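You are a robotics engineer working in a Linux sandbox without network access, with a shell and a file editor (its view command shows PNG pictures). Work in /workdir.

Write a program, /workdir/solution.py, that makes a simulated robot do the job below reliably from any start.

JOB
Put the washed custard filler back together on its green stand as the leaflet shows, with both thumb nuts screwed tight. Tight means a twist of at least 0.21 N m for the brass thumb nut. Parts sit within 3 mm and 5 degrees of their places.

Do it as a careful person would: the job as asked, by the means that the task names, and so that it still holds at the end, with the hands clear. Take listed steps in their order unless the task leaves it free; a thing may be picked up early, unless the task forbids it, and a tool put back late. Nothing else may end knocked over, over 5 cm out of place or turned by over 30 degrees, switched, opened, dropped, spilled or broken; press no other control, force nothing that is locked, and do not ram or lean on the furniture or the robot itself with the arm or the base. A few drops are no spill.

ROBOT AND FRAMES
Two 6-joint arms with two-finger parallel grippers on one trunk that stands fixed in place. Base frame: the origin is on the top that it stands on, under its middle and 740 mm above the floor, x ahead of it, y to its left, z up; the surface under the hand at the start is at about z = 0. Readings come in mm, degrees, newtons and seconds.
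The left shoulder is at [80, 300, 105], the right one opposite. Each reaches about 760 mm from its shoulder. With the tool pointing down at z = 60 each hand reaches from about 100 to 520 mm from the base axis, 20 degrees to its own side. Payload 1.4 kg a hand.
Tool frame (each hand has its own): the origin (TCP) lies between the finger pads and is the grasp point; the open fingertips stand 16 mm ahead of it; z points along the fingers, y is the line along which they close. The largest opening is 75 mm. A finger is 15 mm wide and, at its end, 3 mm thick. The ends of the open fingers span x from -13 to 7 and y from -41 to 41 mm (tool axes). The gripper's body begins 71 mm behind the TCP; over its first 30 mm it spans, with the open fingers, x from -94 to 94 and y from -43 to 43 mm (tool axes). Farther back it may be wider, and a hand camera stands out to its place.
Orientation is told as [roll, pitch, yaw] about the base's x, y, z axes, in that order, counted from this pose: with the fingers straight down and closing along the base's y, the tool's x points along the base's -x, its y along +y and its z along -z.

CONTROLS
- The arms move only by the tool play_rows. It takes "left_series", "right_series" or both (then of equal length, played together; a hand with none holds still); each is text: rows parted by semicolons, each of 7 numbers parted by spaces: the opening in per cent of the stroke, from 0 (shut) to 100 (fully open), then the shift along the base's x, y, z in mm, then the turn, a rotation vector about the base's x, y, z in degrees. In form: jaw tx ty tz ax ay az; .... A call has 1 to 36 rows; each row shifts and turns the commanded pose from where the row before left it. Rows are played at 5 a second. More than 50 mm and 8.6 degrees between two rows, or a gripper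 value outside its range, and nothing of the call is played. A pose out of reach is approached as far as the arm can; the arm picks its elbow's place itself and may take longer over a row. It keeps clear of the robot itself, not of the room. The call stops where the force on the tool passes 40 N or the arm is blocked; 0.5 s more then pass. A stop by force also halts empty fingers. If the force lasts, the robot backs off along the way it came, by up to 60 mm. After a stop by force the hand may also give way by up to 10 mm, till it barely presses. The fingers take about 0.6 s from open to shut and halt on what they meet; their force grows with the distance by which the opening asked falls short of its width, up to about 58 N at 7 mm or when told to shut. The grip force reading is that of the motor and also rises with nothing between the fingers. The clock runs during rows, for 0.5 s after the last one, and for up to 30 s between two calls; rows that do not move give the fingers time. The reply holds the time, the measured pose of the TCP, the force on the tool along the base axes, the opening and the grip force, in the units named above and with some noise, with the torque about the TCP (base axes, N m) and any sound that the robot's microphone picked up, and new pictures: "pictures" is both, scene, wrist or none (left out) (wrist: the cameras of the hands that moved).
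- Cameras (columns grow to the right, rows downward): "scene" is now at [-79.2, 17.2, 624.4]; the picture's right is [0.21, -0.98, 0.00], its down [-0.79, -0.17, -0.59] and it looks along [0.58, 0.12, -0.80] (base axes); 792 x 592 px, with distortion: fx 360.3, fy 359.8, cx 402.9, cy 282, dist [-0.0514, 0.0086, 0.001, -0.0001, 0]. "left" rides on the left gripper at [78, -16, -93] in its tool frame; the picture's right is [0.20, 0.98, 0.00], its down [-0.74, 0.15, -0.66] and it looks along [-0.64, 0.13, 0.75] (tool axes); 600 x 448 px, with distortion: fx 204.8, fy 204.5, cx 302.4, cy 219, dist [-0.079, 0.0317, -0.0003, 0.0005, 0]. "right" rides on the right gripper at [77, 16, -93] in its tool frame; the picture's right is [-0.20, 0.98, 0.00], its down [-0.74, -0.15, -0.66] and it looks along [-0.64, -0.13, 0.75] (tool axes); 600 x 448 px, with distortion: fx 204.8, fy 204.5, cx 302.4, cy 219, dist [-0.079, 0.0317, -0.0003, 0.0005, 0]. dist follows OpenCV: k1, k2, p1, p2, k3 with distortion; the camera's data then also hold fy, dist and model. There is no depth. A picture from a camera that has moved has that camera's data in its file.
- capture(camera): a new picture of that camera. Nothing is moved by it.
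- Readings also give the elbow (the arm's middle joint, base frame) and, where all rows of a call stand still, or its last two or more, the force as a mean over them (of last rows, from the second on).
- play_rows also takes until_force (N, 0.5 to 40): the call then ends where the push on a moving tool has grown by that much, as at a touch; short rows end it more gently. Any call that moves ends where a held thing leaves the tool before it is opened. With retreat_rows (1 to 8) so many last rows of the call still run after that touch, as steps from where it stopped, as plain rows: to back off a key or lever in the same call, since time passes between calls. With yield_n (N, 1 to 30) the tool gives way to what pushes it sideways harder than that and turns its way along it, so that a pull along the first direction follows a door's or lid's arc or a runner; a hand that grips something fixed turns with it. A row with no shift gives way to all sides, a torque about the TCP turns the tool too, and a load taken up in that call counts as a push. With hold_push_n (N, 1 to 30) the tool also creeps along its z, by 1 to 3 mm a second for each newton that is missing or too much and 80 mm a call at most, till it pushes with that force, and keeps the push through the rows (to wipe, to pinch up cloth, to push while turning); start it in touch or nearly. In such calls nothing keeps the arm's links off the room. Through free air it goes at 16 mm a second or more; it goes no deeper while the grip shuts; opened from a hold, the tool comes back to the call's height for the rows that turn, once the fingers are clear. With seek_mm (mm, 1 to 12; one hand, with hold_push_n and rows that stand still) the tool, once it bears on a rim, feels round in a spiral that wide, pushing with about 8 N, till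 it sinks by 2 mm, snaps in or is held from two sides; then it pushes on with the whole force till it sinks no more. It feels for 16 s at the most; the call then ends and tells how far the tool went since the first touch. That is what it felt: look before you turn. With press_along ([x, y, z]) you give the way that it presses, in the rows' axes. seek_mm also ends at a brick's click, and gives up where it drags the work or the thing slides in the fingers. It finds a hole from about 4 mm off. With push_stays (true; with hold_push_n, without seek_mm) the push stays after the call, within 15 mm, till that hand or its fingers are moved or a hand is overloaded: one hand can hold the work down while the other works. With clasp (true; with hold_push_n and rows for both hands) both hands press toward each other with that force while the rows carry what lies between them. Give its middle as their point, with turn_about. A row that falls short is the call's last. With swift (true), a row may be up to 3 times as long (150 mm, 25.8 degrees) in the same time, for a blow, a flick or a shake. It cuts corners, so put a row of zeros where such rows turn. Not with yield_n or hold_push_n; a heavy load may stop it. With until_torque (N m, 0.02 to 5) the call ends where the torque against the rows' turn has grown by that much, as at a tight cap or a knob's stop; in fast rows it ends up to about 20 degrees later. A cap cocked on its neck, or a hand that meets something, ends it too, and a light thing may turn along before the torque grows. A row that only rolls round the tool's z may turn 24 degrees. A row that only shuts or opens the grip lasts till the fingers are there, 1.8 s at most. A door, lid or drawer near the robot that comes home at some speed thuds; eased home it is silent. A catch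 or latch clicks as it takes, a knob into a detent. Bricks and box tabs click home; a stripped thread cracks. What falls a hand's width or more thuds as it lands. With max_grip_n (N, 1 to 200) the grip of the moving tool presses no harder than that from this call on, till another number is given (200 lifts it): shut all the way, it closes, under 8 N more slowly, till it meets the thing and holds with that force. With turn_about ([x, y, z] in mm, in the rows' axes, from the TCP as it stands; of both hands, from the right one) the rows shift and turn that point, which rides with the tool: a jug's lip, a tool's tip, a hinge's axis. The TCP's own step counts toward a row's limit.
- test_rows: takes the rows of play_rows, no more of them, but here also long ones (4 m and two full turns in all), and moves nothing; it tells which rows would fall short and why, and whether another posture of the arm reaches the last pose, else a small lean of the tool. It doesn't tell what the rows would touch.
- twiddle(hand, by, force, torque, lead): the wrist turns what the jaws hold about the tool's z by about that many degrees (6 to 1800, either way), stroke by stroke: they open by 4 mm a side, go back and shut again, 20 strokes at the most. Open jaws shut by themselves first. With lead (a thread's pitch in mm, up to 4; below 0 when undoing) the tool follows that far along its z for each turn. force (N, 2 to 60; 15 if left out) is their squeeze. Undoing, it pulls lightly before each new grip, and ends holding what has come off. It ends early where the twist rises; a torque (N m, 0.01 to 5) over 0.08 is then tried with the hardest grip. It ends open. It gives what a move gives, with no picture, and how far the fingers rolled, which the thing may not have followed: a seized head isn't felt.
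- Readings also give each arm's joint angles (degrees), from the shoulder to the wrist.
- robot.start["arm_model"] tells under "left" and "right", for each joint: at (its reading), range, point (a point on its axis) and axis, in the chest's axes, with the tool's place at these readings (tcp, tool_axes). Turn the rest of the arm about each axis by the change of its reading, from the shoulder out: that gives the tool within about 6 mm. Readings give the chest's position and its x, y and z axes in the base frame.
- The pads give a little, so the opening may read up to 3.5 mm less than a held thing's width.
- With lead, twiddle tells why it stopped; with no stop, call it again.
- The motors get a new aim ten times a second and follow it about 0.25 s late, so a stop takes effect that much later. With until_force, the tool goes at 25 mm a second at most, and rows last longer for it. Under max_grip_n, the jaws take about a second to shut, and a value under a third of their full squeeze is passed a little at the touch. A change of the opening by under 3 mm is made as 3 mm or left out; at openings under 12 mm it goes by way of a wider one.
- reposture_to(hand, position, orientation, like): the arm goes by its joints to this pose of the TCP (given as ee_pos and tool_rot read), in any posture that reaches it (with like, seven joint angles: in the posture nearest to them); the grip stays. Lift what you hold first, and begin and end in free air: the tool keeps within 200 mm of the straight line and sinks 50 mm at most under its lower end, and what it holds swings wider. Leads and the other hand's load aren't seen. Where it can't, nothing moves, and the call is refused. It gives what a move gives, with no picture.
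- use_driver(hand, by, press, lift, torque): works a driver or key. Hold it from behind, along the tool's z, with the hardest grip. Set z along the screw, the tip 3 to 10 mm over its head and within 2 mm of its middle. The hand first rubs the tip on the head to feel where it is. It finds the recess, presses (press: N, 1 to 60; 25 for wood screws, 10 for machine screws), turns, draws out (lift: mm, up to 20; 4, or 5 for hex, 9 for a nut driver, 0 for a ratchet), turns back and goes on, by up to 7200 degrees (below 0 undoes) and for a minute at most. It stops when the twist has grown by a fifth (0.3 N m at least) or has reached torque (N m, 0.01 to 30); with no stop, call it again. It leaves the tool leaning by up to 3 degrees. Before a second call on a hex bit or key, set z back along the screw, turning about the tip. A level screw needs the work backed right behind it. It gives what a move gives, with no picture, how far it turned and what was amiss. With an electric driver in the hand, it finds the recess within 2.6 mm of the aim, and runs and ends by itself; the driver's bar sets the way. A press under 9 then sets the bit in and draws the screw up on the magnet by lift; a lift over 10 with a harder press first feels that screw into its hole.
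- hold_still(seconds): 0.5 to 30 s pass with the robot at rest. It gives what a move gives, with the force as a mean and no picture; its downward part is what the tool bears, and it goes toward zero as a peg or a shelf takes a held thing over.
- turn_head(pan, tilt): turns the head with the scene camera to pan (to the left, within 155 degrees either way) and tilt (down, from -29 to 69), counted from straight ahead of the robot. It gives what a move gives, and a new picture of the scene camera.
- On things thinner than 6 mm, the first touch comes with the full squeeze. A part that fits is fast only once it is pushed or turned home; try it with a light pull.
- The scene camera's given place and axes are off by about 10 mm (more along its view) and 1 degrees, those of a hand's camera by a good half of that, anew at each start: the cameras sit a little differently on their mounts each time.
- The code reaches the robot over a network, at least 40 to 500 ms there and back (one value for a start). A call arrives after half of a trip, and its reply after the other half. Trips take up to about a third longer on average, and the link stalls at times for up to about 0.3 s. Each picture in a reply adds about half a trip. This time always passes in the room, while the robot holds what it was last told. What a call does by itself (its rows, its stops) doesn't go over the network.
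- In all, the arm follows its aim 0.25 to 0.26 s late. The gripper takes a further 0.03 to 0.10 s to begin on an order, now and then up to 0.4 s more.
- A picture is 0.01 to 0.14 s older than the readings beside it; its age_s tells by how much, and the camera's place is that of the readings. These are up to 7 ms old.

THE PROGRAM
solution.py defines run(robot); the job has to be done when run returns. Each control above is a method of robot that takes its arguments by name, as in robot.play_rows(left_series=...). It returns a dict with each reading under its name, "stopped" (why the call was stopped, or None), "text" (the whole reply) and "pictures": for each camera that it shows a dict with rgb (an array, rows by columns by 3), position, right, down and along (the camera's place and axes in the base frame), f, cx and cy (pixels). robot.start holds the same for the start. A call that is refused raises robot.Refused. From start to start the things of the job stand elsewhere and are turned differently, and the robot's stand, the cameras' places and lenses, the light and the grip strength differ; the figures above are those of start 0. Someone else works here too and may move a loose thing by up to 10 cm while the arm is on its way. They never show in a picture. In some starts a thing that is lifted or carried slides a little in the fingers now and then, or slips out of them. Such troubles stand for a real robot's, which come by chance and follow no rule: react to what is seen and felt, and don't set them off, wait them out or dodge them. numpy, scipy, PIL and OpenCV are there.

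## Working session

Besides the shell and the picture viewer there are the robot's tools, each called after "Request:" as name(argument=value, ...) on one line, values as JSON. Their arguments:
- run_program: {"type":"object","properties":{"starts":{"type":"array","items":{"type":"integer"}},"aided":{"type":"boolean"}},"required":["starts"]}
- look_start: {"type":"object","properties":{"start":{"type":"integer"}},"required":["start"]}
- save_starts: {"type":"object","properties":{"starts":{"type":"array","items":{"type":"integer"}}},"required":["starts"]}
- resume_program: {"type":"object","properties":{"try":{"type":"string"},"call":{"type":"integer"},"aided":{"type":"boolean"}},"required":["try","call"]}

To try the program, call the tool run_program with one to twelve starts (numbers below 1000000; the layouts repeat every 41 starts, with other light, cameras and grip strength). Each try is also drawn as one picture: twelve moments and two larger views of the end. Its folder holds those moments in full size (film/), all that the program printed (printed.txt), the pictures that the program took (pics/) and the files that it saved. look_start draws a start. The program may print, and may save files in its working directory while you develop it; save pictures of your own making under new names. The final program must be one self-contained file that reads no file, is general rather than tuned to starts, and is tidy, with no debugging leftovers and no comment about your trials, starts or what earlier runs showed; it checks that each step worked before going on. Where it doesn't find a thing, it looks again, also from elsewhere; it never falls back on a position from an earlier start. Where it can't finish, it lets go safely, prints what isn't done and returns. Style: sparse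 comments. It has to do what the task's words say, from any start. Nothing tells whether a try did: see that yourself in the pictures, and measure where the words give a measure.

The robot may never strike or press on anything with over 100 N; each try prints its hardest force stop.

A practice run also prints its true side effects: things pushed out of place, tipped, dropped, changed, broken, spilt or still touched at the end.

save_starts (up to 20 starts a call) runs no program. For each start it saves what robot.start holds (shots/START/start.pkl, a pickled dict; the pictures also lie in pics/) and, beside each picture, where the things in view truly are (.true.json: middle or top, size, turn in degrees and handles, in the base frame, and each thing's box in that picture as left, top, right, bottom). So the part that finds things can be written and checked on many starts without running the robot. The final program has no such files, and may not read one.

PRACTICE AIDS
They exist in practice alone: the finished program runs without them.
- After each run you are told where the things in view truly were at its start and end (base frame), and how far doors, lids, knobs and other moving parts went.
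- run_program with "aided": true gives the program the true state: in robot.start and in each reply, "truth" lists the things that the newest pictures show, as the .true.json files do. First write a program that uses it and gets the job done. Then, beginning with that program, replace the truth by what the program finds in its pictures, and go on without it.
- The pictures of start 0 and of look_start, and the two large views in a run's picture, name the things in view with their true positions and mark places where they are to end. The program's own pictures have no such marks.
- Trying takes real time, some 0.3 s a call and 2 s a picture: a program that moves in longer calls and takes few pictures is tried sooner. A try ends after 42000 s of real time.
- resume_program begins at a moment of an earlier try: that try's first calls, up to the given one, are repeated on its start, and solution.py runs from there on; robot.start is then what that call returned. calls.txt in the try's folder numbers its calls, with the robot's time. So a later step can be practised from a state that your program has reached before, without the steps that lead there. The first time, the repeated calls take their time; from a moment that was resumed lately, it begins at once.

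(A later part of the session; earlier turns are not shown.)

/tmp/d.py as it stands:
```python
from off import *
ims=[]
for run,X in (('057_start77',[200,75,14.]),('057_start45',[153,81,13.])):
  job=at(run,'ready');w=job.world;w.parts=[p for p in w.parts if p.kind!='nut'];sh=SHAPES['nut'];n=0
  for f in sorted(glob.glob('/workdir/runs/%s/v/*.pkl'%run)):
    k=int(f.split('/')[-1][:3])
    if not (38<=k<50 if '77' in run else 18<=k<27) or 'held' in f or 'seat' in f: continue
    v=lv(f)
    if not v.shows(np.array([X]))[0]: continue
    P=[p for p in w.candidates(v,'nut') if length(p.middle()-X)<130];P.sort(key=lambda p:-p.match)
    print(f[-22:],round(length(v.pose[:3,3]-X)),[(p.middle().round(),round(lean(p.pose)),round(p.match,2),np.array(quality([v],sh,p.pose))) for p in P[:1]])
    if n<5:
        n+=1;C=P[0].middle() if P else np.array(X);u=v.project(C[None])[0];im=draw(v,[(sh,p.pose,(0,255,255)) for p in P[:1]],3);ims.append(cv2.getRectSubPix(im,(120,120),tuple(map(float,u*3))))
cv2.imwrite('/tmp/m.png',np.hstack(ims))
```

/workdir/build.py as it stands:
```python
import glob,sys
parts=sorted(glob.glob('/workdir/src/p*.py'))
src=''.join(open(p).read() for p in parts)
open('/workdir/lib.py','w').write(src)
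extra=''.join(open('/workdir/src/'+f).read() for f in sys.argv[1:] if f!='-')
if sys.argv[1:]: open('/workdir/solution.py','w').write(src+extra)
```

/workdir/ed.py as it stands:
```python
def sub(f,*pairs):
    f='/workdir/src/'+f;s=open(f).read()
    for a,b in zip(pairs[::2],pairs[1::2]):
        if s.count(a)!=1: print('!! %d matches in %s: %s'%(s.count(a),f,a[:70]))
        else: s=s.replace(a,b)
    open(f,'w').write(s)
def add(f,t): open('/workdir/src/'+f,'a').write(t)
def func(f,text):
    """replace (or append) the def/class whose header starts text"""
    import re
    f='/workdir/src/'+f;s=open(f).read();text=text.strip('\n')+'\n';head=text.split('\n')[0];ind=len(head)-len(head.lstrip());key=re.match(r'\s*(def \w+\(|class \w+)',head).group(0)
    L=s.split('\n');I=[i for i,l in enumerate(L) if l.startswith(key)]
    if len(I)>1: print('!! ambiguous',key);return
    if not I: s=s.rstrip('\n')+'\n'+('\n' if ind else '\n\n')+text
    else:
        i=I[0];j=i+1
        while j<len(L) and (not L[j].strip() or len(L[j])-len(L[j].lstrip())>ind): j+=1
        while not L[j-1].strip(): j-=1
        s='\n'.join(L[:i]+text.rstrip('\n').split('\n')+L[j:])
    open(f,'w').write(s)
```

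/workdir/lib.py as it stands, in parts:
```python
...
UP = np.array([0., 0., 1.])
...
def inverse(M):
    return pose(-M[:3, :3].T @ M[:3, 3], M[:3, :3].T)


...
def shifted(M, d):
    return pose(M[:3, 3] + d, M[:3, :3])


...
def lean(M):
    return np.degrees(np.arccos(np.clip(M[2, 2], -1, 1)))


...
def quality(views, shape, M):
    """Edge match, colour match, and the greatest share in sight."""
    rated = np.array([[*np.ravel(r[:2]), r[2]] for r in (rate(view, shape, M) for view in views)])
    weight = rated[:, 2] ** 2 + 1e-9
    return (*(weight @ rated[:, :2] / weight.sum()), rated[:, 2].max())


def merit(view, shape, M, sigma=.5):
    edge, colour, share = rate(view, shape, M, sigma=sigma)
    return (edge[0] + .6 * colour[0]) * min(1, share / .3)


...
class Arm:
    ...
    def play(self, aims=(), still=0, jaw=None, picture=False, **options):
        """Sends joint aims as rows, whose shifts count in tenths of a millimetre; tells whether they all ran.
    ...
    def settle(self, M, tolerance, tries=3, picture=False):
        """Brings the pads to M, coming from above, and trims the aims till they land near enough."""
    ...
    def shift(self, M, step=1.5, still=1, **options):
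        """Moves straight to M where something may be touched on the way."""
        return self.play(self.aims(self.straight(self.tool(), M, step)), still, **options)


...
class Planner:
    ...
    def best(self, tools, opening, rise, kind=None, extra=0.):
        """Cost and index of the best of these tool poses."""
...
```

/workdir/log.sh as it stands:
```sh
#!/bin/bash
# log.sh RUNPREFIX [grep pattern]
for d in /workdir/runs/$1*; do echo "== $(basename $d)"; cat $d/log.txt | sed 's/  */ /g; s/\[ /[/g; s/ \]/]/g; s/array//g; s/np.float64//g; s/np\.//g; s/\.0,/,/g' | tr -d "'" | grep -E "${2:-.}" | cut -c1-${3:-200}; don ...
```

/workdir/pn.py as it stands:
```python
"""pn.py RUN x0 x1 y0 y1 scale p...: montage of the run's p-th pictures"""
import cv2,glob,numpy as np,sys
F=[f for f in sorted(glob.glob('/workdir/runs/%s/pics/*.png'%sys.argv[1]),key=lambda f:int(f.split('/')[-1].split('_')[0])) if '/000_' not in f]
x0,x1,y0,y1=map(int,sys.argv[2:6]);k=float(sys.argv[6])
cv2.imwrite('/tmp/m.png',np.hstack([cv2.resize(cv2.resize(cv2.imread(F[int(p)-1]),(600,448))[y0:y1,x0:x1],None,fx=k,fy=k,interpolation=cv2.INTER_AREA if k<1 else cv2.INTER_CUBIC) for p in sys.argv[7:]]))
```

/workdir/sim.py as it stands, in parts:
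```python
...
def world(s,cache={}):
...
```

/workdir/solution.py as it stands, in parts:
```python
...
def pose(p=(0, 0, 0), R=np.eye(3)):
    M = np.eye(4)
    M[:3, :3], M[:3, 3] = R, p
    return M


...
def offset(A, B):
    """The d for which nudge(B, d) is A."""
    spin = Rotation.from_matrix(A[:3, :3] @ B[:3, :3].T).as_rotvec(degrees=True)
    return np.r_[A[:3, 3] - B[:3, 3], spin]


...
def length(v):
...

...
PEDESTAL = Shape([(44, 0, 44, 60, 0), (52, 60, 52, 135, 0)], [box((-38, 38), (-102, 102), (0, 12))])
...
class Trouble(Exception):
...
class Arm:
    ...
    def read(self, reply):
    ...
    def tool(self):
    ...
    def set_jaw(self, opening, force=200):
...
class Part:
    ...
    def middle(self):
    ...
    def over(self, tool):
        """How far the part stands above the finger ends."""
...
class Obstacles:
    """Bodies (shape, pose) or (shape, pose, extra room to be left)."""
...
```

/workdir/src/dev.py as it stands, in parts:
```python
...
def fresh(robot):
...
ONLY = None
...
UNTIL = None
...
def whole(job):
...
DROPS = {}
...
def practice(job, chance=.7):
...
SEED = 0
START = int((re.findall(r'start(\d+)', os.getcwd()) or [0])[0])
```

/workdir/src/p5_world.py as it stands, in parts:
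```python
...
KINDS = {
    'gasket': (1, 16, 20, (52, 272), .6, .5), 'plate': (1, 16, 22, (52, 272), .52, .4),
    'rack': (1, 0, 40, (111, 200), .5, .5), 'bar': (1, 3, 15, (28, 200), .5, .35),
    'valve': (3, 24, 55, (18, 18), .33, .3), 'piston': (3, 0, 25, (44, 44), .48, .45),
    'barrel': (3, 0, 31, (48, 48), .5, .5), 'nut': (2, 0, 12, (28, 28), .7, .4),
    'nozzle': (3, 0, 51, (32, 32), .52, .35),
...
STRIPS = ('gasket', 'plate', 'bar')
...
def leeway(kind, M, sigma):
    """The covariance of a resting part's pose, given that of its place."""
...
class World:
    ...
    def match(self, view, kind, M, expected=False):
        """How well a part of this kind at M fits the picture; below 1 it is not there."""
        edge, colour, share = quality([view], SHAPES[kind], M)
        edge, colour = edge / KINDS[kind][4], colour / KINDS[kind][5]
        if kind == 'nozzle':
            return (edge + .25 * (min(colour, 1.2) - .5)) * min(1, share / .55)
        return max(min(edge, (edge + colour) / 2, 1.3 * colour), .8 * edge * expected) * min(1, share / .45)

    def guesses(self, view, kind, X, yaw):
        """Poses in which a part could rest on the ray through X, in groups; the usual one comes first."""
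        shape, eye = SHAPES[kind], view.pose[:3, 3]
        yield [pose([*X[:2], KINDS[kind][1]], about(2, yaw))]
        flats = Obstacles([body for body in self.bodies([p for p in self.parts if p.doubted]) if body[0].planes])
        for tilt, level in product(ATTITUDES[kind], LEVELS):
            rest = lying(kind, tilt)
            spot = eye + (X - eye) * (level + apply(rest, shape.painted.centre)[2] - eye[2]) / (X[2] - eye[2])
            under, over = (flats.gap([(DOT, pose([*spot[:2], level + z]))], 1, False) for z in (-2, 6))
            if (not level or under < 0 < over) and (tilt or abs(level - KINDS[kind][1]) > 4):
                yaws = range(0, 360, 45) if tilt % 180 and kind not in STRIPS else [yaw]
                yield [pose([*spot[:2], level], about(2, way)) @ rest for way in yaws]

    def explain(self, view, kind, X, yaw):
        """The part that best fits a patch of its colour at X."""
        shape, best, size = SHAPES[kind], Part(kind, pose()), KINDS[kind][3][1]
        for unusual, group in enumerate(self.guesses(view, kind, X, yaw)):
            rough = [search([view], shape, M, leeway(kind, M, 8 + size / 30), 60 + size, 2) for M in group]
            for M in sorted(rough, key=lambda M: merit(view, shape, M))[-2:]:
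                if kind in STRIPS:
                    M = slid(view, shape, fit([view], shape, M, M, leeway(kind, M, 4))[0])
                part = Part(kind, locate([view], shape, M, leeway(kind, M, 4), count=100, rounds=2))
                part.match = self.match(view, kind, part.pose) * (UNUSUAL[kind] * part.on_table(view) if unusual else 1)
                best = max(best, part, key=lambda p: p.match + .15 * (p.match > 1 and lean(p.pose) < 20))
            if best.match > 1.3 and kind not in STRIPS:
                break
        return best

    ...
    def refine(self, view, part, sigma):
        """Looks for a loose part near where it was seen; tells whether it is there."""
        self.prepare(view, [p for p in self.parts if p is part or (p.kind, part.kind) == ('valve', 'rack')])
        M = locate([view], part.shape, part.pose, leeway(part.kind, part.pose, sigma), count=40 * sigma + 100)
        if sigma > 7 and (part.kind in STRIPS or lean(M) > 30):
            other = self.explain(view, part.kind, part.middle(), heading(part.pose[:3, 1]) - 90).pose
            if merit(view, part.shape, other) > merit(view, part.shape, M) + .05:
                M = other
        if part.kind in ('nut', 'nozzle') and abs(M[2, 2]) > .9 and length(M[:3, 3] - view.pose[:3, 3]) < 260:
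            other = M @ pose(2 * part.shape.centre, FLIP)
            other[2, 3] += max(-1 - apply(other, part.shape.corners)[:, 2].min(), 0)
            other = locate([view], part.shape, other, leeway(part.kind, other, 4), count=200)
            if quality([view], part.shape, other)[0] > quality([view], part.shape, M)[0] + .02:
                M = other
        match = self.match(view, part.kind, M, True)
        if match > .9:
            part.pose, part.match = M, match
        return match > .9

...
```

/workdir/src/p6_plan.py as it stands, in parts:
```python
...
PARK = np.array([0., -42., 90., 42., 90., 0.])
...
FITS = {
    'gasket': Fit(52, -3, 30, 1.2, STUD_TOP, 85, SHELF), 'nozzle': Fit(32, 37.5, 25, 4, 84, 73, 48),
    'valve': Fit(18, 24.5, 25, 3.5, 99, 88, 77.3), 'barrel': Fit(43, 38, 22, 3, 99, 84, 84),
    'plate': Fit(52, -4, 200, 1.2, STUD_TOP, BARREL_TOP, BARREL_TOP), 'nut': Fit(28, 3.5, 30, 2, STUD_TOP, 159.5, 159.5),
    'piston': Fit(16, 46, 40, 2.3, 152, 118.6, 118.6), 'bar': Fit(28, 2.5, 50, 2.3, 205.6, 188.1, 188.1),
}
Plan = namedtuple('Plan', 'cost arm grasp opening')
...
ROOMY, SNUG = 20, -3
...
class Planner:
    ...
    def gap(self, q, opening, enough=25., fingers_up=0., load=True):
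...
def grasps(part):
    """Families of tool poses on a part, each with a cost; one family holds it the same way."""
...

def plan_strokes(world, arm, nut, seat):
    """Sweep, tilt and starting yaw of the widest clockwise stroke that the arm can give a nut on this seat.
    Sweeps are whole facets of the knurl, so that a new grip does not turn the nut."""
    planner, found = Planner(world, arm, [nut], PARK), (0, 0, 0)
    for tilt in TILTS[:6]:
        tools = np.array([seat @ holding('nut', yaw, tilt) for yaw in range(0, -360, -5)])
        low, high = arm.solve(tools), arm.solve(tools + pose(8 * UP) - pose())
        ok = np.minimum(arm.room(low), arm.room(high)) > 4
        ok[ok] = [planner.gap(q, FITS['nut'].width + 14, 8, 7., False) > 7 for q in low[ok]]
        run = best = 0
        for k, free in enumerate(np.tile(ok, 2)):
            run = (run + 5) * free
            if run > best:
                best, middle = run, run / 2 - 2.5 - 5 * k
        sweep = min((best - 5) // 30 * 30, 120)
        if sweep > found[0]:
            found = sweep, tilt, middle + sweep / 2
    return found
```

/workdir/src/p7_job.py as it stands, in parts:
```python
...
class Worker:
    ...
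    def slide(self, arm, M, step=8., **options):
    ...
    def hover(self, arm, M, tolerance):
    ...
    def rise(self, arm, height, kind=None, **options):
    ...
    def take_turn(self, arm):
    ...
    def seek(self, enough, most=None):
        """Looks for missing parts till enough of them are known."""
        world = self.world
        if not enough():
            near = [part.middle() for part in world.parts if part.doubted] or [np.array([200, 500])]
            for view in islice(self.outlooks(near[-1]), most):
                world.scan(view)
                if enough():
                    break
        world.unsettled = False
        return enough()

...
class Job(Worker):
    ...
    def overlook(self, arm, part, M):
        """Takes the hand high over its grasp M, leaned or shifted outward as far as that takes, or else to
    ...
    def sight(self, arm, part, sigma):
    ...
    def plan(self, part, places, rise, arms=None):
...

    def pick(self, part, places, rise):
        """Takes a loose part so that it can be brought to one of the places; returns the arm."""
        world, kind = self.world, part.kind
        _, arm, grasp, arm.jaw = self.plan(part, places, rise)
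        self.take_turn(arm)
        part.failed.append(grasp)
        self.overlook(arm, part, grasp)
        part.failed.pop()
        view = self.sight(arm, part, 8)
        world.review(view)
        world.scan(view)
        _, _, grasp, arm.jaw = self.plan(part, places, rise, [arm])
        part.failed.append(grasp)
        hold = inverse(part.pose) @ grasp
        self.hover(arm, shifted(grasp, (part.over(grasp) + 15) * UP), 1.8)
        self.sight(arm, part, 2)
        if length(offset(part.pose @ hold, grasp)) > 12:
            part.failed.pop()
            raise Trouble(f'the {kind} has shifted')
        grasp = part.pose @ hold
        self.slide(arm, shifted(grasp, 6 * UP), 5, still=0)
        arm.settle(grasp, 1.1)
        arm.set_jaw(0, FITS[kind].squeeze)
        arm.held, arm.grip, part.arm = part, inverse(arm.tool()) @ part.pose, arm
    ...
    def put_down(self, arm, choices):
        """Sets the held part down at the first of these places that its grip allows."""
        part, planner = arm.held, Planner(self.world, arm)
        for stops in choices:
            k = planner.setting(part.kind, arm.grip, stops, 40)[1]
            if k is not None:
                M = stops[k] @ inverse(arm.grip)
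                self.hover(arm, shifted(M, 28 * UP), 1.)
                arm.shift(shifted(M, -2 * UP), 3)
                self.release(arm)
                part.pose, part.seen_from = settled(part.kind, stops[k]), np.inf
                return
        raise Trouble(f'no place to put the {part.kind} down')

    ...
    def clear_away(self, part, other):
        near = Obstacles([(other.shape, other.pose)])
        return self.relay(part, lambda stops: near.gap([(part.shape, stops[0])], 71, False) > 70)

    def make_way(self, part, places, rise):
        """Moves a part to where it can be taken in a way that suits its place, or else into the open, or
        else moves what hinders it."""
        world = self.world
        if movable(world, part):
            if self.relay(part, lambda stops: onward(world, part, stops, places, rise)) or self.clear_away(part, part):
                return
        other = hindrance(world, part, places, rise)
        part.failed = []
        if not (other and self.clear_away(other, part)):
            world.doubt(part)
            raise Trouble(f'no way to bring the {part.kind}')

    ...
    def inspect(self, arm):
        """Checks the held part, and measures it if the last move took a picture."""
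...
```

```bash
cd /workdir && cat > /tmp/e.py <<'E'
from ed import *
sub('p5_world.py',"edge, colour = edge / KINDS[kind][4], colour","edge, colour = edge / (KINDS[kind][4] - .09 * (kind == 'nut' and lean(M) > 30)), colour",
"if quality([view], part.shape, other)[0] > quality([view], part.shape, M)[0] + .02:","if self.match(view, part.kind, other) > self.match(view, part.kind, M) + .03:",
"yaws = range(0, 360, 45) if","yaws = range(0, 360, 30) if",
"key=lambda M: merit(view, shape, M))[-2:]:","key=lambda M: merit(view, shape, M, 1))[-3:]:",
"leeway(kind, M, 4), count=100, rounds=2))","leeway(kind, M, 4), count=150, rounds=3))",
"            if best.match > 1.3 and","            if best.match > 1.25 and",
"if sigma > 7 and (part.kind in STRIPS or lean(M) > 30):","if sigma > 7 and (part.kind in STRIPS or lean(M) > 30 or sigma > 12):")
sub('p7_job.py',"stops[0])], 71, False) > 70","stops[0])], 46, False) > 45",
'''                    break
        world.unsettled''','''                    break
            else:
                world.ghosts *= bool(most)
        world.unsettled''',
'''                arm.shift(shifted(M, -2 * UP), 3)
''','''                arm.settle(shifted(M, 2 * UP), 1., 2)
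                arm.shift(shifted(M, -UP), 1)
                arm.play(still=8, jaw=arm.opening + 5)
''','self.hover(arm, shifted(M, 28 * UP), 1.)\n','self.hover(arm, shifted(M, 28 * UP), 2)\n                self.inspect(arm)\n                M = stops[k] @ inverse(arm.grip)\n')
E
./py /tmp/e.py; ./py /tmp/d.py | sed 's/array//g;s/np.float64//g' | cut -c8-70 | head -14;  for s in 10 51; do ./log.sh 057_start$s 'adopt|relay|pick|shifted|back_off' 70 | head -8 | sed 's/ [0-9]*s p/ p/' | tr '\n' ';'; echo; done
```

```text
7/v/038_nut.pkl 226 [(([193.,  68.,  14.]), 88, (1.0), ([0.64, 
/v/039_scan.pkl 226 [(([193.,  68.,  14.]), 88, (1.03), ([0.66,
/v/040_scan.pkl 687 [(([200.,  67.,   9.]), 180, (1.14), ([0.74
/v/041_scan.pkl 688 [(([199.,  65.,   8.]), 0, (1.03), ([0.72, 
/v/042_scan.pkl 691 [(([197.,  68.,   8.]), 0, (1.06), ([0.74, 
/v/043_scan.pkl 231 [(([196.,  67.,  14.]), 92, (0.93), ([0.66,
/v/044_scan.pkl 183 [(([198.,  66.,  13.]), 92, (1.21), ([0.78,
/v/046_scan.pkl 687 [(([197.,  67.,   9.]), 0, (1.02), ([0.72, 
/v/047_scan.pkl 688 [(([202.,  66.,   8.]), 180, (1.09), ([0.73
/v/048_scan.pkl 691 [(([198.,  68.,   7.]), 0, (1.11), ([0.78, 
/v/049_scan.pkl 240 [(([197.,  68.,  14.]), 88, (1.04), ([0.67,
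/v/018_scan.pkl 346 [(([153.,  80.,  14.]), 90, (1.26), ([0.81,
5/v/019_nut.pkl 244 [(([154.,  78.,  15.]), 87, (1.05), ([0.67,
/v/020_scan.pkl 244 [(([154.,  78.,  14.]), 88, (1.01), ([0.65,
== 057_start10;[47 p14] >> the nut has shifted;[87 p16] pick (nut, left, [170, 511, -1.0], 17);[133 p21] pick (bar, right, [108, 103, -0.0], 17/44);[140 p24] relay (bar, True, [306, -103, 26.0], 1);[225 p27] pick (gasket, left, [187, 21, 1.0], -0/-1);[232 p30] relay (gasket, True, [200, 25, 2.0], 0);[299 p32] adopt nut [42. 176. 9.] lean 0 match 1.30;
== 057_start51;[72 p16] pick (nut, left, [162, 442, -1.0], 17);[78 p17] adopt nut [241. 432. 8.] lean 0 match 1.33;[155 p19] pick (nut, left, [241, 432, -1.0], 23);[244 p24] pick (bar, right, [110, 97, -0.0], -0/-1);[250 p26] relay (bar, True, [308, -110, 25.0], 0);[396 p29] pick (gasket, left, [198, 14, 0.0], -0/1);[403 p32] relay (gasket, True, [200, 0, 2.0], 0);
```

```bash
cd /workdir && cat > /tmp/e.py <<'E'
from ed import *
sub('p6_plan.py','def plan_strokes(','''def plan_tug(world, part):
    """A pinch beside the middle of a part that stands too near an arm's foot for the guard to allow a proper
    grasp, and the way to draw it."""
    foot = pose([60, 300 * np.sign(part.pose[1, 3]), 0])
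    tools = np.reshape([M for _, family in grasps(part) for M in family], (-1, 4, 4))
    if len(tools) and Obstacles([(PEDESTAL, foot)]).gap([(part.shape, part.pose)], 50, False) < 50:
        ways = np.cross(tools[:, :3, 1], UP)
        ways *= np.sign(ways @ (part.middle() - foot[:3, 3]))[:, None]
        for short, arm in product((4, 8, 12), world.arms):
            pinches = np.array([shifted(M, short * way + 4 * UP) for M, way in zip(tools, ways)])
            opening = FITS[part.kind].width + 10
            cost, k = Planner(world, arm, [part], PARK, SNUG).best(pinches, opening, 40)
            if k is not None:
                return Plan(cost, arm, pinches[k], opening), ways[k]
    return None


def plan_strokes(''')
sub('p7_job.py','''                return
        other = hindrance''','''                return
        elif tug := plan_tug(world, part):
            return self.tug(part, *tug)
        other = hindrance''','    def make_way(','''    def tug(self, part, plan, way):
        _, arm, pinch, arm.jaw = plan
        self.take_turn(arm)
        self.overlook(arm, part, pinch)
        self.reach_for(arm, part, pinch)
        arm.set_jaw(0, 15)
        arm.shift(shifted(arm.tool(), 40 * way + 3 * UP), 4)
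        arm.set_jaw(plan.opening)
        part.pose, part.failed = shifted(part.pose, 40 * way), []
        self.rise(arm, 40)

    def make_way(''',
'''        part.failed.append(grasp)
        hold = inverse(part.pose) @ grasp
        self.hover(arm, shifted(grasp, (part.over(grasp) + 15) * UP), 1.8)
        self.sight(arm, part, 2)
        if length(offset(part.pose @ hold, grasp)) > 12:
            part.failed.pop()
            raise Trouble(f'the {kind} has shifted')
        grasp = part.pose @ hold
        self.slide(arm, shifted(grasp, 6 * UP), 5, still=0)
        arm.settle(grasp, 1.1)
''','''        hold = self.reach_for(arm, part, grasp)
''','    def pick(self','''    def reach_for(self, arm, part, grasp):
        """Brings the open fingers round a part after a last look at it; returns their pose in its frame."""
        part.failed.append(grasp)
        hold = inverse(part.pose) @ grasp
        self.hover(arm, shifted(grasp, (part.over(grasp) + 15) * UP), 1.8)
        self.sight(arm, part, 2)
        if length(offset(part.pose @ hold, grasp)) > 12:
            part.failed.pop()
            raise Trouble(f'the {part.kind} has shifted')
        self.slide(arm, shifted(part.pose @ hold, 6 * UP), 5, still=0)
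        arm.settle(part.pose @ hold, 1.1)
        return hold

    def pick(self''')
E
./py /tmp/e.py
cat > src/x3.py <<'E'

def run(robot):
    global VERBOSE, UNTIL, CAP, SEED, ONLY, SIMCAP
    VERBOSE = False; UNTIL = None; CAP = 4500; SEED = 0
    job = fresh(robot); job.clamped = True
    if START % 41 == 10: ONLY = ['nut']; CAP = 1500
    else: practice(job)
    whole(job)
E
python build.py dev.py x3.py && python -c "import ast;ast.parse(open('solution.py').read())" && echo ok; (timeout 250 ./py t6.py 3 2>&1 | grep -v "'D 0s', 'D 0s', 'D 0s'" | cut -c1-100 | tail -3)
```

```text
ok
3 valve 180 ['R0/112 1s', 'R0/112 1s', 'R3/112 2s']
3 piston 112 ['D 0s', 'R0/80 0s', 'D 0s']
3 barrel 90 ['D 0s', 'R4/90 1s', 'D 0s']
```

Request:
run_program(starts=[10,51,3,4,7,12,15,16,18,20,21], aided=true)

```text
start 10: the program ran to its end; ended at 471 s after 1376 calls; force stops 0; side effects: none; picture: runs/058_start10/film.png
truly, at the start (base frame, mm): custard filler stand middle [360.0, 226.0, 84.0], turned -91.0 degrees; white nozzle middle [520.0, 541.0, 26.0], turned 104.0 degrees; white nozzle middle [466.0, 356.0, 26.0], turned 73.0 degrees; white nozzle middle [229.0, 377.0, 26.0], turned 22.0 degrees; blue gasket middle [190.0, 15.0, 2.0], turned -70.0 degrees; red valve middle [295.0, 570.0, 42.0], turned -90.0 degrees; red valve middle [295.0, 500.0, 42.0], turned -90.0 degrees; red valve middle [295.0, 430.0, 42.0], turned -90.0 degrees; amber barrel middle [555.0, 657.0, 31.0], turned -22.0 degrees; amber barrel middle [350.0, 680.0, 31.0], turned 99.0 degrees; amber barrel middle [434.0, 465.0, 31.0], turned 61.0 degrees; clamp plate middle [395.0, -110.0, 19.0], turned -90.0 degrees; wooden push bar middle [109.0, 97.0, 9.0], turned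 -76.0 degrees; black piston middle [232.0, 274.0, 44.0], turned 79.0 degrees; black piston middle [583.0, -73.0, 44.0], turned -167.0 degrees; black piston middle [494.0, 49.0, 44.0], turned -54.0 degrees
truly, at the end (base frame, mm): custard filler stand middle [360.0, 226.0, 84.0], turned -91.0 degrees; white nozzle middle [520.0, 541.0, 26.0], turned 104.0 degrees; white nozzle middle [466.0, 356.0, 26.0], turned 73.0 degrees; white nozzle middle [229.0, 377.0, 26.0], turned 22.0 degrees; blue gasket middle [190.0, 15.0, 2.0], turned -70.0 degrees; red valve middle [295.0, 570.0, 42.0], turned -90.0 degrees; red valve middle [295.0, 500.0, 42.0], turned -90.0 degrees; red valve middle [295.0, 430.0, 42.0], turned -90.0 degrees; amber barrel middle [555.0, 657.0, 31.0], turned -22.0 degrees; amber barrel middle [350.0, 680.0, 31.0], turned 99.0 degrees; amber barrel middle [434.0, 465.0, 31.0], turned 61.0 degrees; clamp plate middle [395.0, -110.0, 19.0], turned -90.0 degrees; wooden push bar middle [196.0, 50.0, 13.0], turned -121.0 degrees; black piston middle [232.0, 274.0, 44.0], turned 79.0 degrees; black piston middle [583.0, -73.0, 44.0], turned -167.0 degrees; black piston middle [494.0, 49.0, 44.0], turned -54.0 degrees
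259 the right hand has met something | 794 the bar is not in the fingers | 1357 no free way for the right arm | 1376 Not done: 1 x gasket not in place, 3 x nozzle not in place, 3 x valve  cpu 74 wall 736 rss 274

start 51: the program ran to its end; ended at 439 s after 863 calls; force stops 0; side effects: none; picture: runs/058_start51/film.png
truly, at the start (base frame, mm): custard filler stand middle [360.0, 226.0, 84.0], turned -91.0 degrees; white nozzle middle [520.0, 541.0, 26.0], turned 104.0 degrees; white nozzle middle [466.0, 356.0, 26.0], turned 73.0 degrees; white nozzle middle [229.0, 377.0, 26.0], turned 22.0 degrees; blue gasket middle [190.0, 15.0, 2.0], turned -70.0 degrees; red valve middle [295.0, 570.0, 42.0], turned -90.0 degrees; red valve middle [295.0, 500.0, 42.0], turned -90.0 degrees; red valve middle [295.0, 430.0, 42.0], turned -90.0 degrees; amber barrel middle [555.0, 657.0, 31.0], turned -22.0 degrees; amber barrel middle [350.0, 680.0, 31.0], turned 99.0 degrees; amber barrel middle [434.0, 465.0, 31.0], turned 61.0 degrees; clamp plate middle [395.0, -110.0, 19.0], turned -90.0 degrees; wooden push bar middle [109.0, 97.0, 9.0], turned -76.0 degrees; black piston middle [232.0, 274.0, 44.0], turned 79.0 degrees; black piston middle [583.0, -73.0, 44.0], turned -167.0 degrees; black piston middle [494.0, 49.0, 44.0], turned -54.0 degrees
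truly, at the end (base frame, mm): custard filler stand middle [359.0, 226.0, 84.0], turned -91.0 degrees; white nozzle middle [466.0, 356.0, 26.0], turned 73.0 degrees; white nozzle middle [229.0, 377.0, 26.0], turned 22.0 degrees; blue gasket middle [191.0, 15.0, 2.0], turned -71.0 degrees; red valve middle [295.0, 430.0, 42.0], turned -90.0 degrees; amber barrel middle [434.0, 465.0, 31.0], turned 61.0 degrees; clamp plate middle [395.0, -110.0, 19.0], turned -90.0 degrees; wooden push bar middle [115.0, 101.0, 9.0], turned -75.0 degrees; black piston middle [232.0, 274.0, 44.0], turned 79.0 degrees; black piston middle [583.0, -73.0, 44.0], turned -167.0 degrees; black piston middle [494.0, 49.0, 44.0], turned -54.0 degrees; brass thumb nut middle [362.0, 348.0, 168.0], turned 33.0 degrees; brass thumb nut middle [357.0, 104.0, 168.0], turned 133.0 degrees
171 the right hand has met something | 676 the bar is not in the fingers | 841 no free way for the right arm | 843 no free way for the right arm | 863 Not done: 1 x gasket not in place, 3 x nozzle not in place, 3 x valve  cpu 79 wall 639 rss 279

start 3: the program ran to its end; ended at 2451 s after 630 calls; force stops 0; side effects: none; picture: runs/058_start3/film.png
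truly, at the start (base frame, mm): custard filler stand middle [367.0, 4.0, 84.0], turned -89.0 degrees; white nozzle middle [193.0, 185.0, 26.0], turned -61.0 degrees; white nozzle middle [482.0, 168.0, 26.0], turned -133.0 degrees; white nozzle middle [477.0, 8.0, 26.0], turned -113.0 degrees; blue gasket middle [305.0, -310.0, 18.0], turned -90.0 degrees; red valve middle [295.0, 370.0, 42.0], turned -90.0 degrees; red valve middle [295.0, 300.0, 42.0], turned -90.0 degrees; red valve middle [295.0, 230.0, 42.0], turned -90.0 degrees; amber barrel middle [433.0, 472.0, 31.0], turned 68.0 degrees; amber barrel middle [539.0, 359.0, 31.0], turned -7.0 degrees; amber barrel middle [216.0, 396.0, 31.0], turned 10.0 degrees; clamp plate middle [395.0, -310.0, 19.0], turned -90.0 degrees; wooden push bar middle [209.0, -228.0, 9.0], turned -56.0 degrees; black piston middle [459.0, 290.0, 44.0], turned -104.0 degrees; black piston middle [116.0, 87.0, 44.0], turned 50.0 degrees; black piston middle [162.0, -35.0, 44.0], turned 66.0 degrees
truly, at the end (base frame, mm): custard filler stand middle [367.0, 4.0, 84.0], turned -89.0 degrees; blue gasket middle [367.0, 4.0, 82.0], turned -89.0 degrees; amber barrel middle [365.0, 79.0, 115.0], turned 25.0 degrees; amber barrel middle [366.0, 5.0, 115.0], turned -45.0 degrees; amber barrel middle [368.0, -73.0, 115.0], turned -43.0 degrees; clamp plate middle [428.0, -14.0, 90.0], turned 22.0 degrees; wooden push bar middle [398.0, -309.0, 25.0], turned 90.0 degrees; black piston middle [459.0, 290.0, 44.0], turned -104.0 degrees; black piston middle [116.0, 87.0, 44.0], turned 50.0 degrees; black piston middle [162.0, -35.0, 44.0], turned 66.0 degrees; brass thumb nut middle [264.0, 149.0, 9.0], turned 69.0 degrees; brass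 thumb nut middle [236.0, 90.0, 9.0], turned 110.0 degrees
d | 71 the nozzle is not where it was | 151 dropped | 243 dropped | 321 dropped | 365 the bar is not in the fingers | 442 a plate is not to be found | 472 a plate is not to be found | 498 a plate is not to be found | 524 a plate is not to be found | 550 a plate is not to be found | 576 a plate is not to be found | 602 a plate is not to be found | 629 a plate is not to be found | 629 Giving up: too many tries have failed | 630 Not done: 1 x plate not in place, 2 x nut not in place, 3 x piston not cpu 224 wall 2316 rss 273

start 4: the program ran to its end; ended at 1714 s after 564 calls; force stops 0; side effects: none; picture: runs/058_start4/film.png
truly, at the start (base frame, mm): custard filler stand middle [363.0, -105.0, 84.0], turned -96.0 degrees; white nozzle middle [304.0, 380.0, 26.0], turned 108.0 degrees; white nozzle middle [185.0, -102.0, 26.0], turned -83.0 degrees; white nozzle middle [148.0, -6.0, 26.0], turned 125.0 degrees; blue gasket middle [305.0, -410.0, 18.0], turned -90.0 degrees; red valve middle [295.0, 270.0, 42.0], turned -90.0 degrees; red valve middle [295.0, 200.0, 42.0], turned -90.0 degrees; red valve middle [295.0, 130.0, 42.0], turned -90.0 degrees; amber barrel middle [516.0, 145.0, 31.0], turned -49.0 degrees; amber barrel middle [483.0, 314.0, 31.0], turned -112.0 degrees; amber barrel middle [414.0, 117.0, 31.0], turned 33.0 degrees; clamp plate middle [395.0, -410.0, 19.0], turned -90.0 degrees; wooden push bar middle [546.0, -452.0, 20.0], turned -6.0 degrees; black piston middle [516.0, -39.0, 44.0], turned 119.0 degrees; black piston middle [533.0, -315.0, 44.0], turned -117.0 degrees; black piston middle [495.0, -179.0, 44.0], turned -37.0 degrees
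truly, at the end (base frame, mm): custard filler stand middle [363.0, -105.0, 84.0], turned -96.0 degrees; blue gasket middle [363.0, -105.0, 82.0], turned 84.0 degrees; amber barrel middle [371.0, -29.0, 115.0], turned -101.0 degrees; amber barrel middle [363.0, -105.0, 115.0], turned -172.0 degrees; amber barrel middle [354.0, -179.0, 115.0], turned 11.0 degrees; clamp plate middle [363.0, -104.0, 149.0], turned 84.0 degrees; wooden push bar middle [308.0, -406.0, 25.0], turned -90.0 degrees; black piston middle [516.0, -39.0, 44.0], turned 119.0 degrees; black piston middle [533.0, -315.0, 44.0], turned -117.0 degrees; black piston middle [495.0, -179.0, 44.0], turned -37.0 degrees; brass thumb nut middle [336.0, 188.0, 55.0], turned 116.0 degrees; brass thumb nut middle [350.0, -226.0, 168.0], turned 53.0 degrees
nnot be taken as planned | 373 the nut is not where it was | 446 the left hand has nowhere to look from | 451 a nut is not to be found | 467 the left hand has nowhere to look from | 472 a nut is not to be found | 494 a nut is not to be found | 511 the left hand has nowhere to look from | 516 a nut is not to be found | 540 a nut is not to be found | 563 a nut is not to be found | 563 Giving up: too many tries have failed | 564 Not done: 1 x nut not in place, 3 x piston not in place, 1 x bar not i cpu 115 wall 1751 rss 278

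start 7: the program ran to its end; ended at 734 s after 253 calls; force stops 0; side effects: none; picture: runs/058_start7/film.png
truly, at the start (base frame, mm): custard filler stand middle [315.0, 250.0, 84.0], turned -90.0 degrees; white nozzle middle [304.0, 688.0, 26.0], turned 98.0 degrees; white nozzle middle [481.0, 613.0, 26.0], turned -173.0 degrees; white nozzle middle [298.0, 433.0, 26.0], turned -172.0 degrees; blue gasket middle [255.0, -60.0, 18.0], turned -90.0 degrees; red valve middle [245.0, 620.0, 42.0], turned -90.0 degrees; red valve middle [245.0, 550.0, 42.0], turned -90.0 degrees; red valve middle [245.0, 480.0, 42.0], turned -90.0 degrees; amber barrel middle [71.0, 486.0, 31.0], turned -107.0 degrees; amber barrel middle [369.0, 463.0, 31.0], turned -176.0 degrees; amber barrel middle [550.0, 490.0, 31.0], turned 35.0 degrees; clamp plate middle [345.0, -60.0, 19.0], turned -90.0 degrees; wooden push bar middle [470.0, -124.0, 9.0], turned 42.0 degrees; black piston middle [433.0, 191.0, 44.0], turned -89.0 degrees; black piston middle [176.0, 216.0, 44.0], turned -161.0 degrees; black piston middle [168.0, 368.0, 44.0], turned 50.0 degrees
truly, at the end (base frame, mm): custard filler stand middle [315.0, 250.0, 84.0], turned -90.0 degrees; white nozzle middle [315.0, 174.0, 74.0], turned 84.0 degrees; white nozzle middle [315.0, 326.0, 74.0], turned -142.0 degrees; white nozzle middle [315.0, 250.0, 75.0], turned 97.0 degrees; blue gasket middle [315.0, 250.0, 82.0], turned -90.0 degrees; red valve middle [315.0, 174.0, 95.0], turned -165.0 degrees; red valve middle [313.0, 250.0, 96.0], turned -148.0 degrees; red valve middle [315.0, 430.0, 9.0], turned -84.0 degrees; amber barrel middle [226.0, -201.0, 31.0], turned 109.0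 degrees; amber barrel middle [550.0, 490.0, 31.0], turned 35.0 degrees; clamp plate middle [345.0, -60.0, 19.0], turned -90.0 degrees; wooden push bar middle [470.0, -124.0, 9.0], turned 42.0 degrees; black piston middle [433.0, 191.0, 44.0], turned -89.0 degrees; black piston middle [176.0, 216.0, 44.0], turned -161.0 degrees; black piston middle [168.0, 368.0, 44.0], turned 50.0 degrees; brass thumb nut middle [165.0, 10.0, 9.0], turned 114.0 degrees
e valve has shifted | 199 the valve is not where it was | 220 no way to bring the valve | 230 the valve is not where it was | 236 no way to bring the valve | 240 no way to bring the valve | 242 no way to bring the valve | 244 no way to bring the valve | 246 no way to bring the valve | 248 no way to bring the valve | 250 no way to bring the valve | 252 no way to bring the valve | 252 Giving up: too many tries have failed | 253 Not done: 1 x valve not in place, 3 x barrel not in place, 1 x plate n cpu 98 wall 842 rss 278

start 12: the program ran to its end; ended at 1718 s after 729 calls; force stops 0; side effects: none; picture: runs/058_start12/film.png
truly, at the start (base frame, mm): custard filler stand middle [350.0, 192.0, 84.0], turned -94.0 degrees; white nozzle middle [239.0, 449.0, 26.0], turned -95.0 degrees; white nozzle middle [191.0, 308.0, 26.0], turned 146.0 degrees; white nozzle middle [183.0, 113.0, 26.0], turned 99.0 degrees; blue gasket middle [305.0, -110.0, 18.0], turned -90.0 degrees; red valve middle [295.0, 570.0, 42.0], turned -90.0 degrees; red valve middle [295.0, 500.0, 42.0], turned -90.0 degrees; red valve middle [295.0, 430.0, 42.0], turned -90.0 degrees; amber barrel middle [86.0, 520.0, 31.0], turned 71.0 degrees; amber barrel middle [401.0, 436.0, 31.0], turned -168.0 degrees; amber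 barrel middle [556.0, 459.0, 31.0], turned -97.0 degrees; clamp plate middle [395.0, -110.0, 19.0], turned -90.0 degrees; wooden push bar middle [536.0, -156.0, 17.0], turned -55.0 degrees; black piston middle [239.0, 234.0, 44.0], turned 54.0 degrees; black piston middle [452.0, 69.0, 44.0], turned 6.0 degrees; black piston middle [545.0, 283.0, 44.0], turned 39.0 degrees
truly, at the end (base frame, mm): custard filler stand middle [350.0, 192.0, 84.0], turned -94.0 degrees; blue gasket middle [350.0, 192.0, 82.0], turned -94.0 degrees; amber barrel middle [355.0, 268.0, 115.0], turned -68.0 degrees; amber barrel middle [349.0, 193.0, 115.0], turned 174.0 degrees; amber barrel middle [346.0, 117.0, 115.0], turned -161.0 degrees; clamp plate middle [350.0, 192.0, 149.0], turned -94.0 degrees; wooden push bar middle [551.0, -72.0, 14.0], turned -28.0 degrees; black piston middle [349.0, 192.0, 163.0], turned 21.0 degrees; black piston middle [354.0, 268.0, 163.0], turned -28.0 degrees; black piston middle [345.0, 117.0, 163.0], turned 6.0 degrees; brass thumb nut middle [341.0, 71.0, 168.0], turned -73.0 degrees; brass thumb nut middle [359.0, 314.0, 168.0], turned -167.0 degrees
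1 the left arm was stopped: it fell short | 422 the piston has shifted | 504 dropped | 510 the bar cannot be taken as planned | 575 no way to bring the bar | 580 the right arm was stopped: it fell short | 581 no way to bring the bar | 587 the bar has shifted | 588 no way to bring the bar | 591 the bar cannot be taken as planned | 640 no way to bring the bar | 676 no way to bring the bar | 728 no way to bring the bar | 728 Giving up: too many tries have failed | 729 Not done: 1 x bar not in place cpu 422 wall 2332 rss 278

start 15: the program ran to its end; ended at 1672 s after 503 calls; force stops 1, the hardest at 40 N; side effects: none; picture: runs/058_start15/film.png
truly, at the start (base frame, mm): custard filler stand middle [420.0, 101.0, 84.0], turned 71.0 degrees; white nozzle middle [90.0, 154.0, 26.0], turned -92.0 degrees; white nozzle middle [471.0, 501.0, 26.0], turned -136.0 degrees; white nozzle middle [136.0, 421.0, 26.0], turned 133.0 degrees; blue gasket middle [305.0, -210.0, 18.0], turned -90.0 degrees; red valve middle [295.0, 470.0, 42.0], turned -90.0 degrees; red valve middle [295.0, 400.0, 42.0], turned -90.0 degrees; red valve middle [295.0, 330.0, 42.0], turned -90.0 degrees; amber barrel middle [240.0, 372.0, 31.0], turned 168.0 degrees; amber barrel middle [427.0, 316.0, 31.0], turned -91.0 degrees; amber barrel middle [505.0, 431.0, 31.0], turned 133.0 degrees; clamp plate middle [395.0, -210.0, 19.0], turned -90.0 degrees; wooden push bar middle [576.0, -159.0, 18.0], turned 175.0 degrees; black piston middle [508.0, 301.0, 44.0], turned 20.0 degrees; black piston middle [235.0, 25.0, 44.0], turned 11.0 degrees; black piston middle [479.0, -223.0, 44.0], turned 169.0 degrees
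truly, at the end (base frame, mm): custard filler stand middle [420.0, 101.0, 84.0], turned 71.0 degrees; white nozzle middle [396.0, 28.0, 74.0], turned -129.0 degrees; white nozzle middle [445.0, 172.0, 74.0], turned -178.0 degrees; white nozzle middle [420.0, 101.0, 74.0], turned -6.0 degrees; blue gasket middle [420.0, 100.0, 82.0], turned -109.0 degrees; red valve middle [421.0, 101.0, 95.0], turned -154.0 degrees; red valve middle [445.0, 171.0, 95.0], turned -58.0 degrees; red valve middle [414.0, 139.0, 102.0], turned -120.0 degrees; amber barrel middle [240.0, 372.0, 31.0], turned 168.0 degrees; amber barrel middle [427.0, 316.0, 31.0], turned -91.0 degrees; amber barrel middle [503.0, 437.0, 31.0], turned 124.0 degrees; clamp plate middle [395.0, -210.0, 19.0], turned -90.0 degrees; wooden push bar middle [310.0, -208.0, 25.0], turned -91.0 degrees; black piston middle [508.0, 301.0, 44.0], turned 20.0 degrees; black piston middle [235.0, 25.0, 44.0], turned 11.0 degrees; black piston middle [479.0, -223.0, 44.0], turned 169.0 degrees
 valve | 239 no way to bring the valve | 265 the valve is not where it was | 415 a valve is not to be found | 425 the valve is not where it was | 442 the valve is not where it was | 459 the valve is not where it was | 478 the valve is not where it was | 496 no way to bring the valve | 498 no way to bring the valve | 500 no way to bring the valve | 502 no way to bring the valve | 502 Giving up: too many tries have failed | 503 Not done: 1 x valve not in place, 3 x barrel not in place, 1 x plate n cpu 184 wall 1697 rss 278

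start 16: the program ran to its end; ended at 455 s after 132 calls; force stops 0; side effects: filler gasket is still touched; filler plate is still touched; picture: runs/058_start16/film.png
truly, at the start (base frame, mm): custard filler stand middle [344.0, 213.0, 84.0], turned -99.0 degrees; white nozzle middle [429.0, 536.0, 26.0], turned -78.0 degrees; white nozzle middle [236.0, 534.0, 26.0], turned -13.0 degrees; white nozzle middle [223.0, 176.0, 26.0], turned 83.0 degrees; blue gasket middle [305.0, -110.0, 18.0], turned -90.0 degrees; red valve middle [295.0, 570.0, 42.0], turned -90.0 degrees; red valve middle [295.0, 500.0, 42.0], turned -90.0 degrees; red valve middle [295.0, 430.0, 42.0], turned -90.0 degrees; amber barrel middle [464.0, 371.0, 31.0], turned 164.0 degrees; amber barrel middle [507.0, 560.0, 31.0], turned -20.0 degrees; amber barrel middle [544.0, 386.0, 31.0], turned 3.0 degrees; clamp plate middle [395.0, -110.0, 19.0], turned -90.0 degrees; wooden push bar middle [212.0, -37.0, 9.0], turned -76.0 degrees; black piston middle [124.0, 462.0, 44.0], turned -158.0 degrees; black piston middle [162.0, 110.0, 44.0], turned 23.0 degrees; black piston middle [468.0, 267.0, 44.0], turned 63.0 degrees
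truly, at the end (base frame, mm): custard filler stand middle [344.0, 213.0, 84.0], turned -99.0 degrees; white nozzle middle [429.0, 536.0, 26.0], turned -78.0 degrees; white nozzle middle [236.0, 534.0, 26.0], turned -13.0 degrees; white nozzle middle [223.0, 176.0, 26.0], turned 83.0 degrees; blue gasket middle [372.0, 200.0, 180.0], turned -114.0 degrees; red valve middle [295.0, 430.0, 42.0], turned -90.0 degrees; amber barrel middle [464.0, 371.0, 31.0], turned 164.0 degrees; amber barrel middle [507.0, 560.0, 31.0], turned -20.0 degrees; amber barrel middle [544.0, 386.0, 31.0], turned 3.0 degrees; clamp plate middle [330.0, 102.0, 142.0], turned -114.0 degrees; wooden push bar middle [212.0, -37.0, 9.0], turned -76.0 degrees; black piston middle [124.0, 462.0, 44.0], turned -158.0 degrees; black piston middle [162.0, 110.0, 44.0], turned 23.0 degrees; black piston middle [468.0, 267.0, 44.0], turned 63.0 degrees; brass thumb nut middle [494.0, 136.0, 9.0], turned -12.0 degrees; brass thumb nut middle [470.0, 59.0, 9.0], turned 124.0 degrees
 | 125 a straight move is out of reach | 126 a straight move is out of reach | 127 a straight move is out of reach | 128 a straight move is out of reach | 129 a straight move is out of reach | 130 a straight move is out of reach | 130 Giving up: too many tries have failed | 130 no free way for the left arm | 131 a straight move is out of reach | 132 a straight move is out of reach | 132 Not done: the hands are not clear | 132 Not done: 1 x gasket not in place, 3 x nozzle not in place, 3 x valve  cpu 44 wall 739 rss 279

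start 18: the program ran to its end; ended at 844 s after 322 calls; force stops 0; side effects: none; picture: runs/058_start18/film.png
truly, at the start (base frame, mm): custard filler stand middle [352.0, 84.0, 84.0], turned -89.0 degrees; white nozzle middle [275.0, 263.0, 26.0], turned -100.0 degrees; white nozzle middle [286.0, 553.0, 26.0], turned 116.0 degrees; white nozzle middle [224.0, 144.0, 26.0], turned -53.0 degrees; blue gasket middle [305.0, -210.0, 18.0], turned -90.0 degrees; red valve middle [295.0, 470.0, 42.0], turned -90.0 degrees; red valve middle [295.0, 400.0, 42.0], turned -90.0 degrees; red valve middle [295.0, 330.0, 42.0], turned -90.0 degrees; amber barrel middle [452.0, 370.0, 31.0], turned -64.0 degrees; amber barrel middle [170.0, 218.0, 31.0], turned 137.0 degrees; amber barrel middle [459.0, 138.0, 31.0], turned -176.0 degrees; clamp plate middle [395.0, -210.0, 19.0], turned -90.0 degrees; wooden push bar middle [516.0, -288.0, 9.0], turned -130.0 degrees; black piston middle [488.0, 220.0, 44.0], turned 29.0 degrees; black piston middle [509.0, 292.0, 44.0], turned -90.0 degrees; black piston middle [470.0, 0.0, 44.0], turned -67.0 degrees
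truly, at the end (base frame, mm): 
 166 the valve is not in the fingers | 180 the left arm was stopped: it fell short | 231 the valve is not in the fingers | 240 the valve cannot be taken as planned | 244 no way to bring the valve | 256 the valve is not in the fingers | 285 the valve is not in the fingers | 301 the valve is not in the fingers | 317 the left hand has met something | 321 no way to bring the valve | 321 Giving up: too many tries have failed | 322 Not done: 1 x valve not in place, 3 x barrel not in place, 1 x plate n cpu 126 wall 911 rss 276

start 20: the program ran to its end; ended at 1075 s after 268 calls; force stops 0; side effects: none; picture: runs/058_start20/film.png
truly, at the start (base frame, mm): custard filler stand middle [361.0, 24.0, 84.0], turned -89.0 degrees; white nozzle middle [253.0, 20.0, 26.0], turned -20.0 degrees; white nozzle middle [355.0, 422.0, 26.0], turned 145.0 degrees; white nozzle middle [482.0, -1.0, 26.0], turned -3.0 degrees; blue gasket middle [305.0, -310.0, 18.0], turned -90.0 degrees; red valve middle [295.0, 370.0, 42.0], turned -90.0 degrees; red valve middle [295.0, 300.0, 42.0], turned -90.0 degrees; red valve middle [295.0, 230.0, 42.0], turned -90.0 degrees; amber barrel middle [452.0, 343.0, 31.0], turned -45.0 degrees; amber barrel middle [471.0, -97.0, 31.0], turned -101.0 degrees; amber barrel middle [492.0, 99.0, 31.0], turned -101.0 degrees; clamp plate middle [395.0, -310.0, 19.0], turned -90.0 degrees; wooden push bar middle [566.0, -301.0, 9.0], turned 13.0 degrees; black piston middle [205.0, 238.0, 44.0], turned -91.0 degrees; black piston middle [160.0, 57.0, 44.0], turned -160.0 degrees; black piston middle [543.0, -106.0, 44.0], turned 29.0 degrees
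truly, at the end (base frame, mm): custard filler stand middle [361.0, 24.0, 84.0], turned -89.0 degrees; white nozzle middle [301.0, 69.0, 19.0], turned -126.0 degrees; white nozzle middle [361.0, 24.0, 74.0], turned 26.0 degrees; white nozzle middle [360.0, 100.0, 74.0], turned 26.0 degrees; blue gasket middle [362.0, 24.0, 82.0], turned 91.0 degrees; red valve middle [295.0, 370.0, 42.0], turned -90.0 degrees; red valve middle [295.0, 300.0, 42.0], turned -90.0 degrees; red valve middle [295.0, 230.0, 42.0], turned -90.0 degrees; amber barrel middle [452.0, 343.0, 31.0], turned -45.0 degrees; amber barrel middle [471.0, -97.0, 31.0], turned -101.0 degrees; amber barrel middle [492.0, 99.0, 31.0], turned -101.0 degrees; clamp plate middle [395.0, -310.0, 19.0], turned -90.0 degrees; wooden push bar middle [307.0, -306.0, 25.0], turned -90.0 degrees; black piston middle [205.0, 238.0, 44.0], turned -91.0 degrees; black piston middle [160.0, 57.0, 44.0], turned -160.0 degrees; black piston middle [543.0, -106.0, 44.0], turned 29.0 degrees
planned | 189 the nozzle is not where it was | 195 the nozzle cannot be taken as planned | 196 no way to bring the nozzle | 205 the nozzle is not where it was | 216 the nozzle is not where it was | 240 the nozzle is not where it was | 254 the nozzle has shifted | 262 the nozzle cannot be taken as planned | 264 the nozzle is not where it was | 267 the nozzle is not where it was | 267 Giving up: too many tries have failed | 268 Not done: 1 x nozzle not in place, 3 x valve not in place, 3 x barrel  cpu 231 wall 1187 rss 278

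start 21: the program ran to its end; ended at 2799 s after 861 calls; force stops 0; side effects: none; picture: runs/058_start21/film.png
truly, at the start (base frame, mm): custard filler stand middle [347.0, 14.0, 84.0], turned -90.0 degrees; white nozzle middle [380.0, 473.0, 26.0], turned 16.0 degrees; white nozzle middle [120.0, 136.0, 26.0], turned -97.0 degrees; white nozzle middle [538.0, 247.0, 26.0], turned -145.0 degrees; blue gasket middle [305.0, -310.0, 18.0], turned -90.0 degrees; red valve middle [295.0, 370.0, 42.0], turned -90.0 degrees; red valve middle [295.0, 300.0, 42.0], turned -90.0 degrees; red valve middle [295.0, 230.0, 42.0], turned -90.0 degrees; amber barrel middle [237.0, 229.0, 31.0], turned 116.0 degrees; amber barrel middle [527.0, 347.0, 31.0], turned 170.0 degrees; amber barrel middle [203.0, 101.0, 31.0], turned -25.0 degrees; clamp plate middle [395.0, -310.0, 19.0], turned -90.0 degrees; wooden push bar middle [558.0, -343.0, 9.0], turned 80.0 degrees; black piston middle [447.0, 133.0, 44.0], turned 12.0 degrees; black piston middle [508.0, -147.0, 44.0], turned -99.0 degrees; black piston middle [410.0, 292.0, 44.0], turned 71.0 degrees
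truly, at the end (base frame, mm): custard filler stand middle [347.0, 14.0, 84.0], turned -90.0 degrees; blue gasket middle [347.0, 13.0, 82.0], turned 90.0 degrees; amber barrel middle [346.0, 91.0, 115.0], turned 71.0 degrees; amber barrel middle [347.0, 14.0, 115.0], turned 121.0 degrees; amber barrel middle [348.0, -62.0, 115.0], turned -90.0 degrees; clamp plate middle [348.0, 14.0, 151.0], turned -90.0 degrees; wooden push bar middle [304.0, -309.0, 25.0], turned -90.0 degrees; black piston middle [447.0, 133.0, 44.0], turned 12.0 degrees; black piston middle [508.0, -147.0, 44.0], turned -99.0 degrees; black piston middle [410.0, 292.0, 44.0], turned 71.0 degrees; brass thumb nut middle [319.0, -133.0, 14.0], turned 139.0 degrees; brass thumb nut middle [348.0, -108.0, 168.0], turned -157.0 degrees
84 the gasket does not go in | 154 the gasket does not go in | 225 the gasket does not go in | 294 the gasket does not go in | 362 the gasket does not go in | 398 dropped | 462 dropped | 523 dropped | 611 the nut has shifted | 621 dropped | 635 the nut cannot be taken as planned | 657 no way to bring the nut | 860 Giving up: too many tries have failed | 861 Not done: 1 x nut not in place, 3 x piston not in place, 1 x bar not i cpu 155 wall 3128 rss 279
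```

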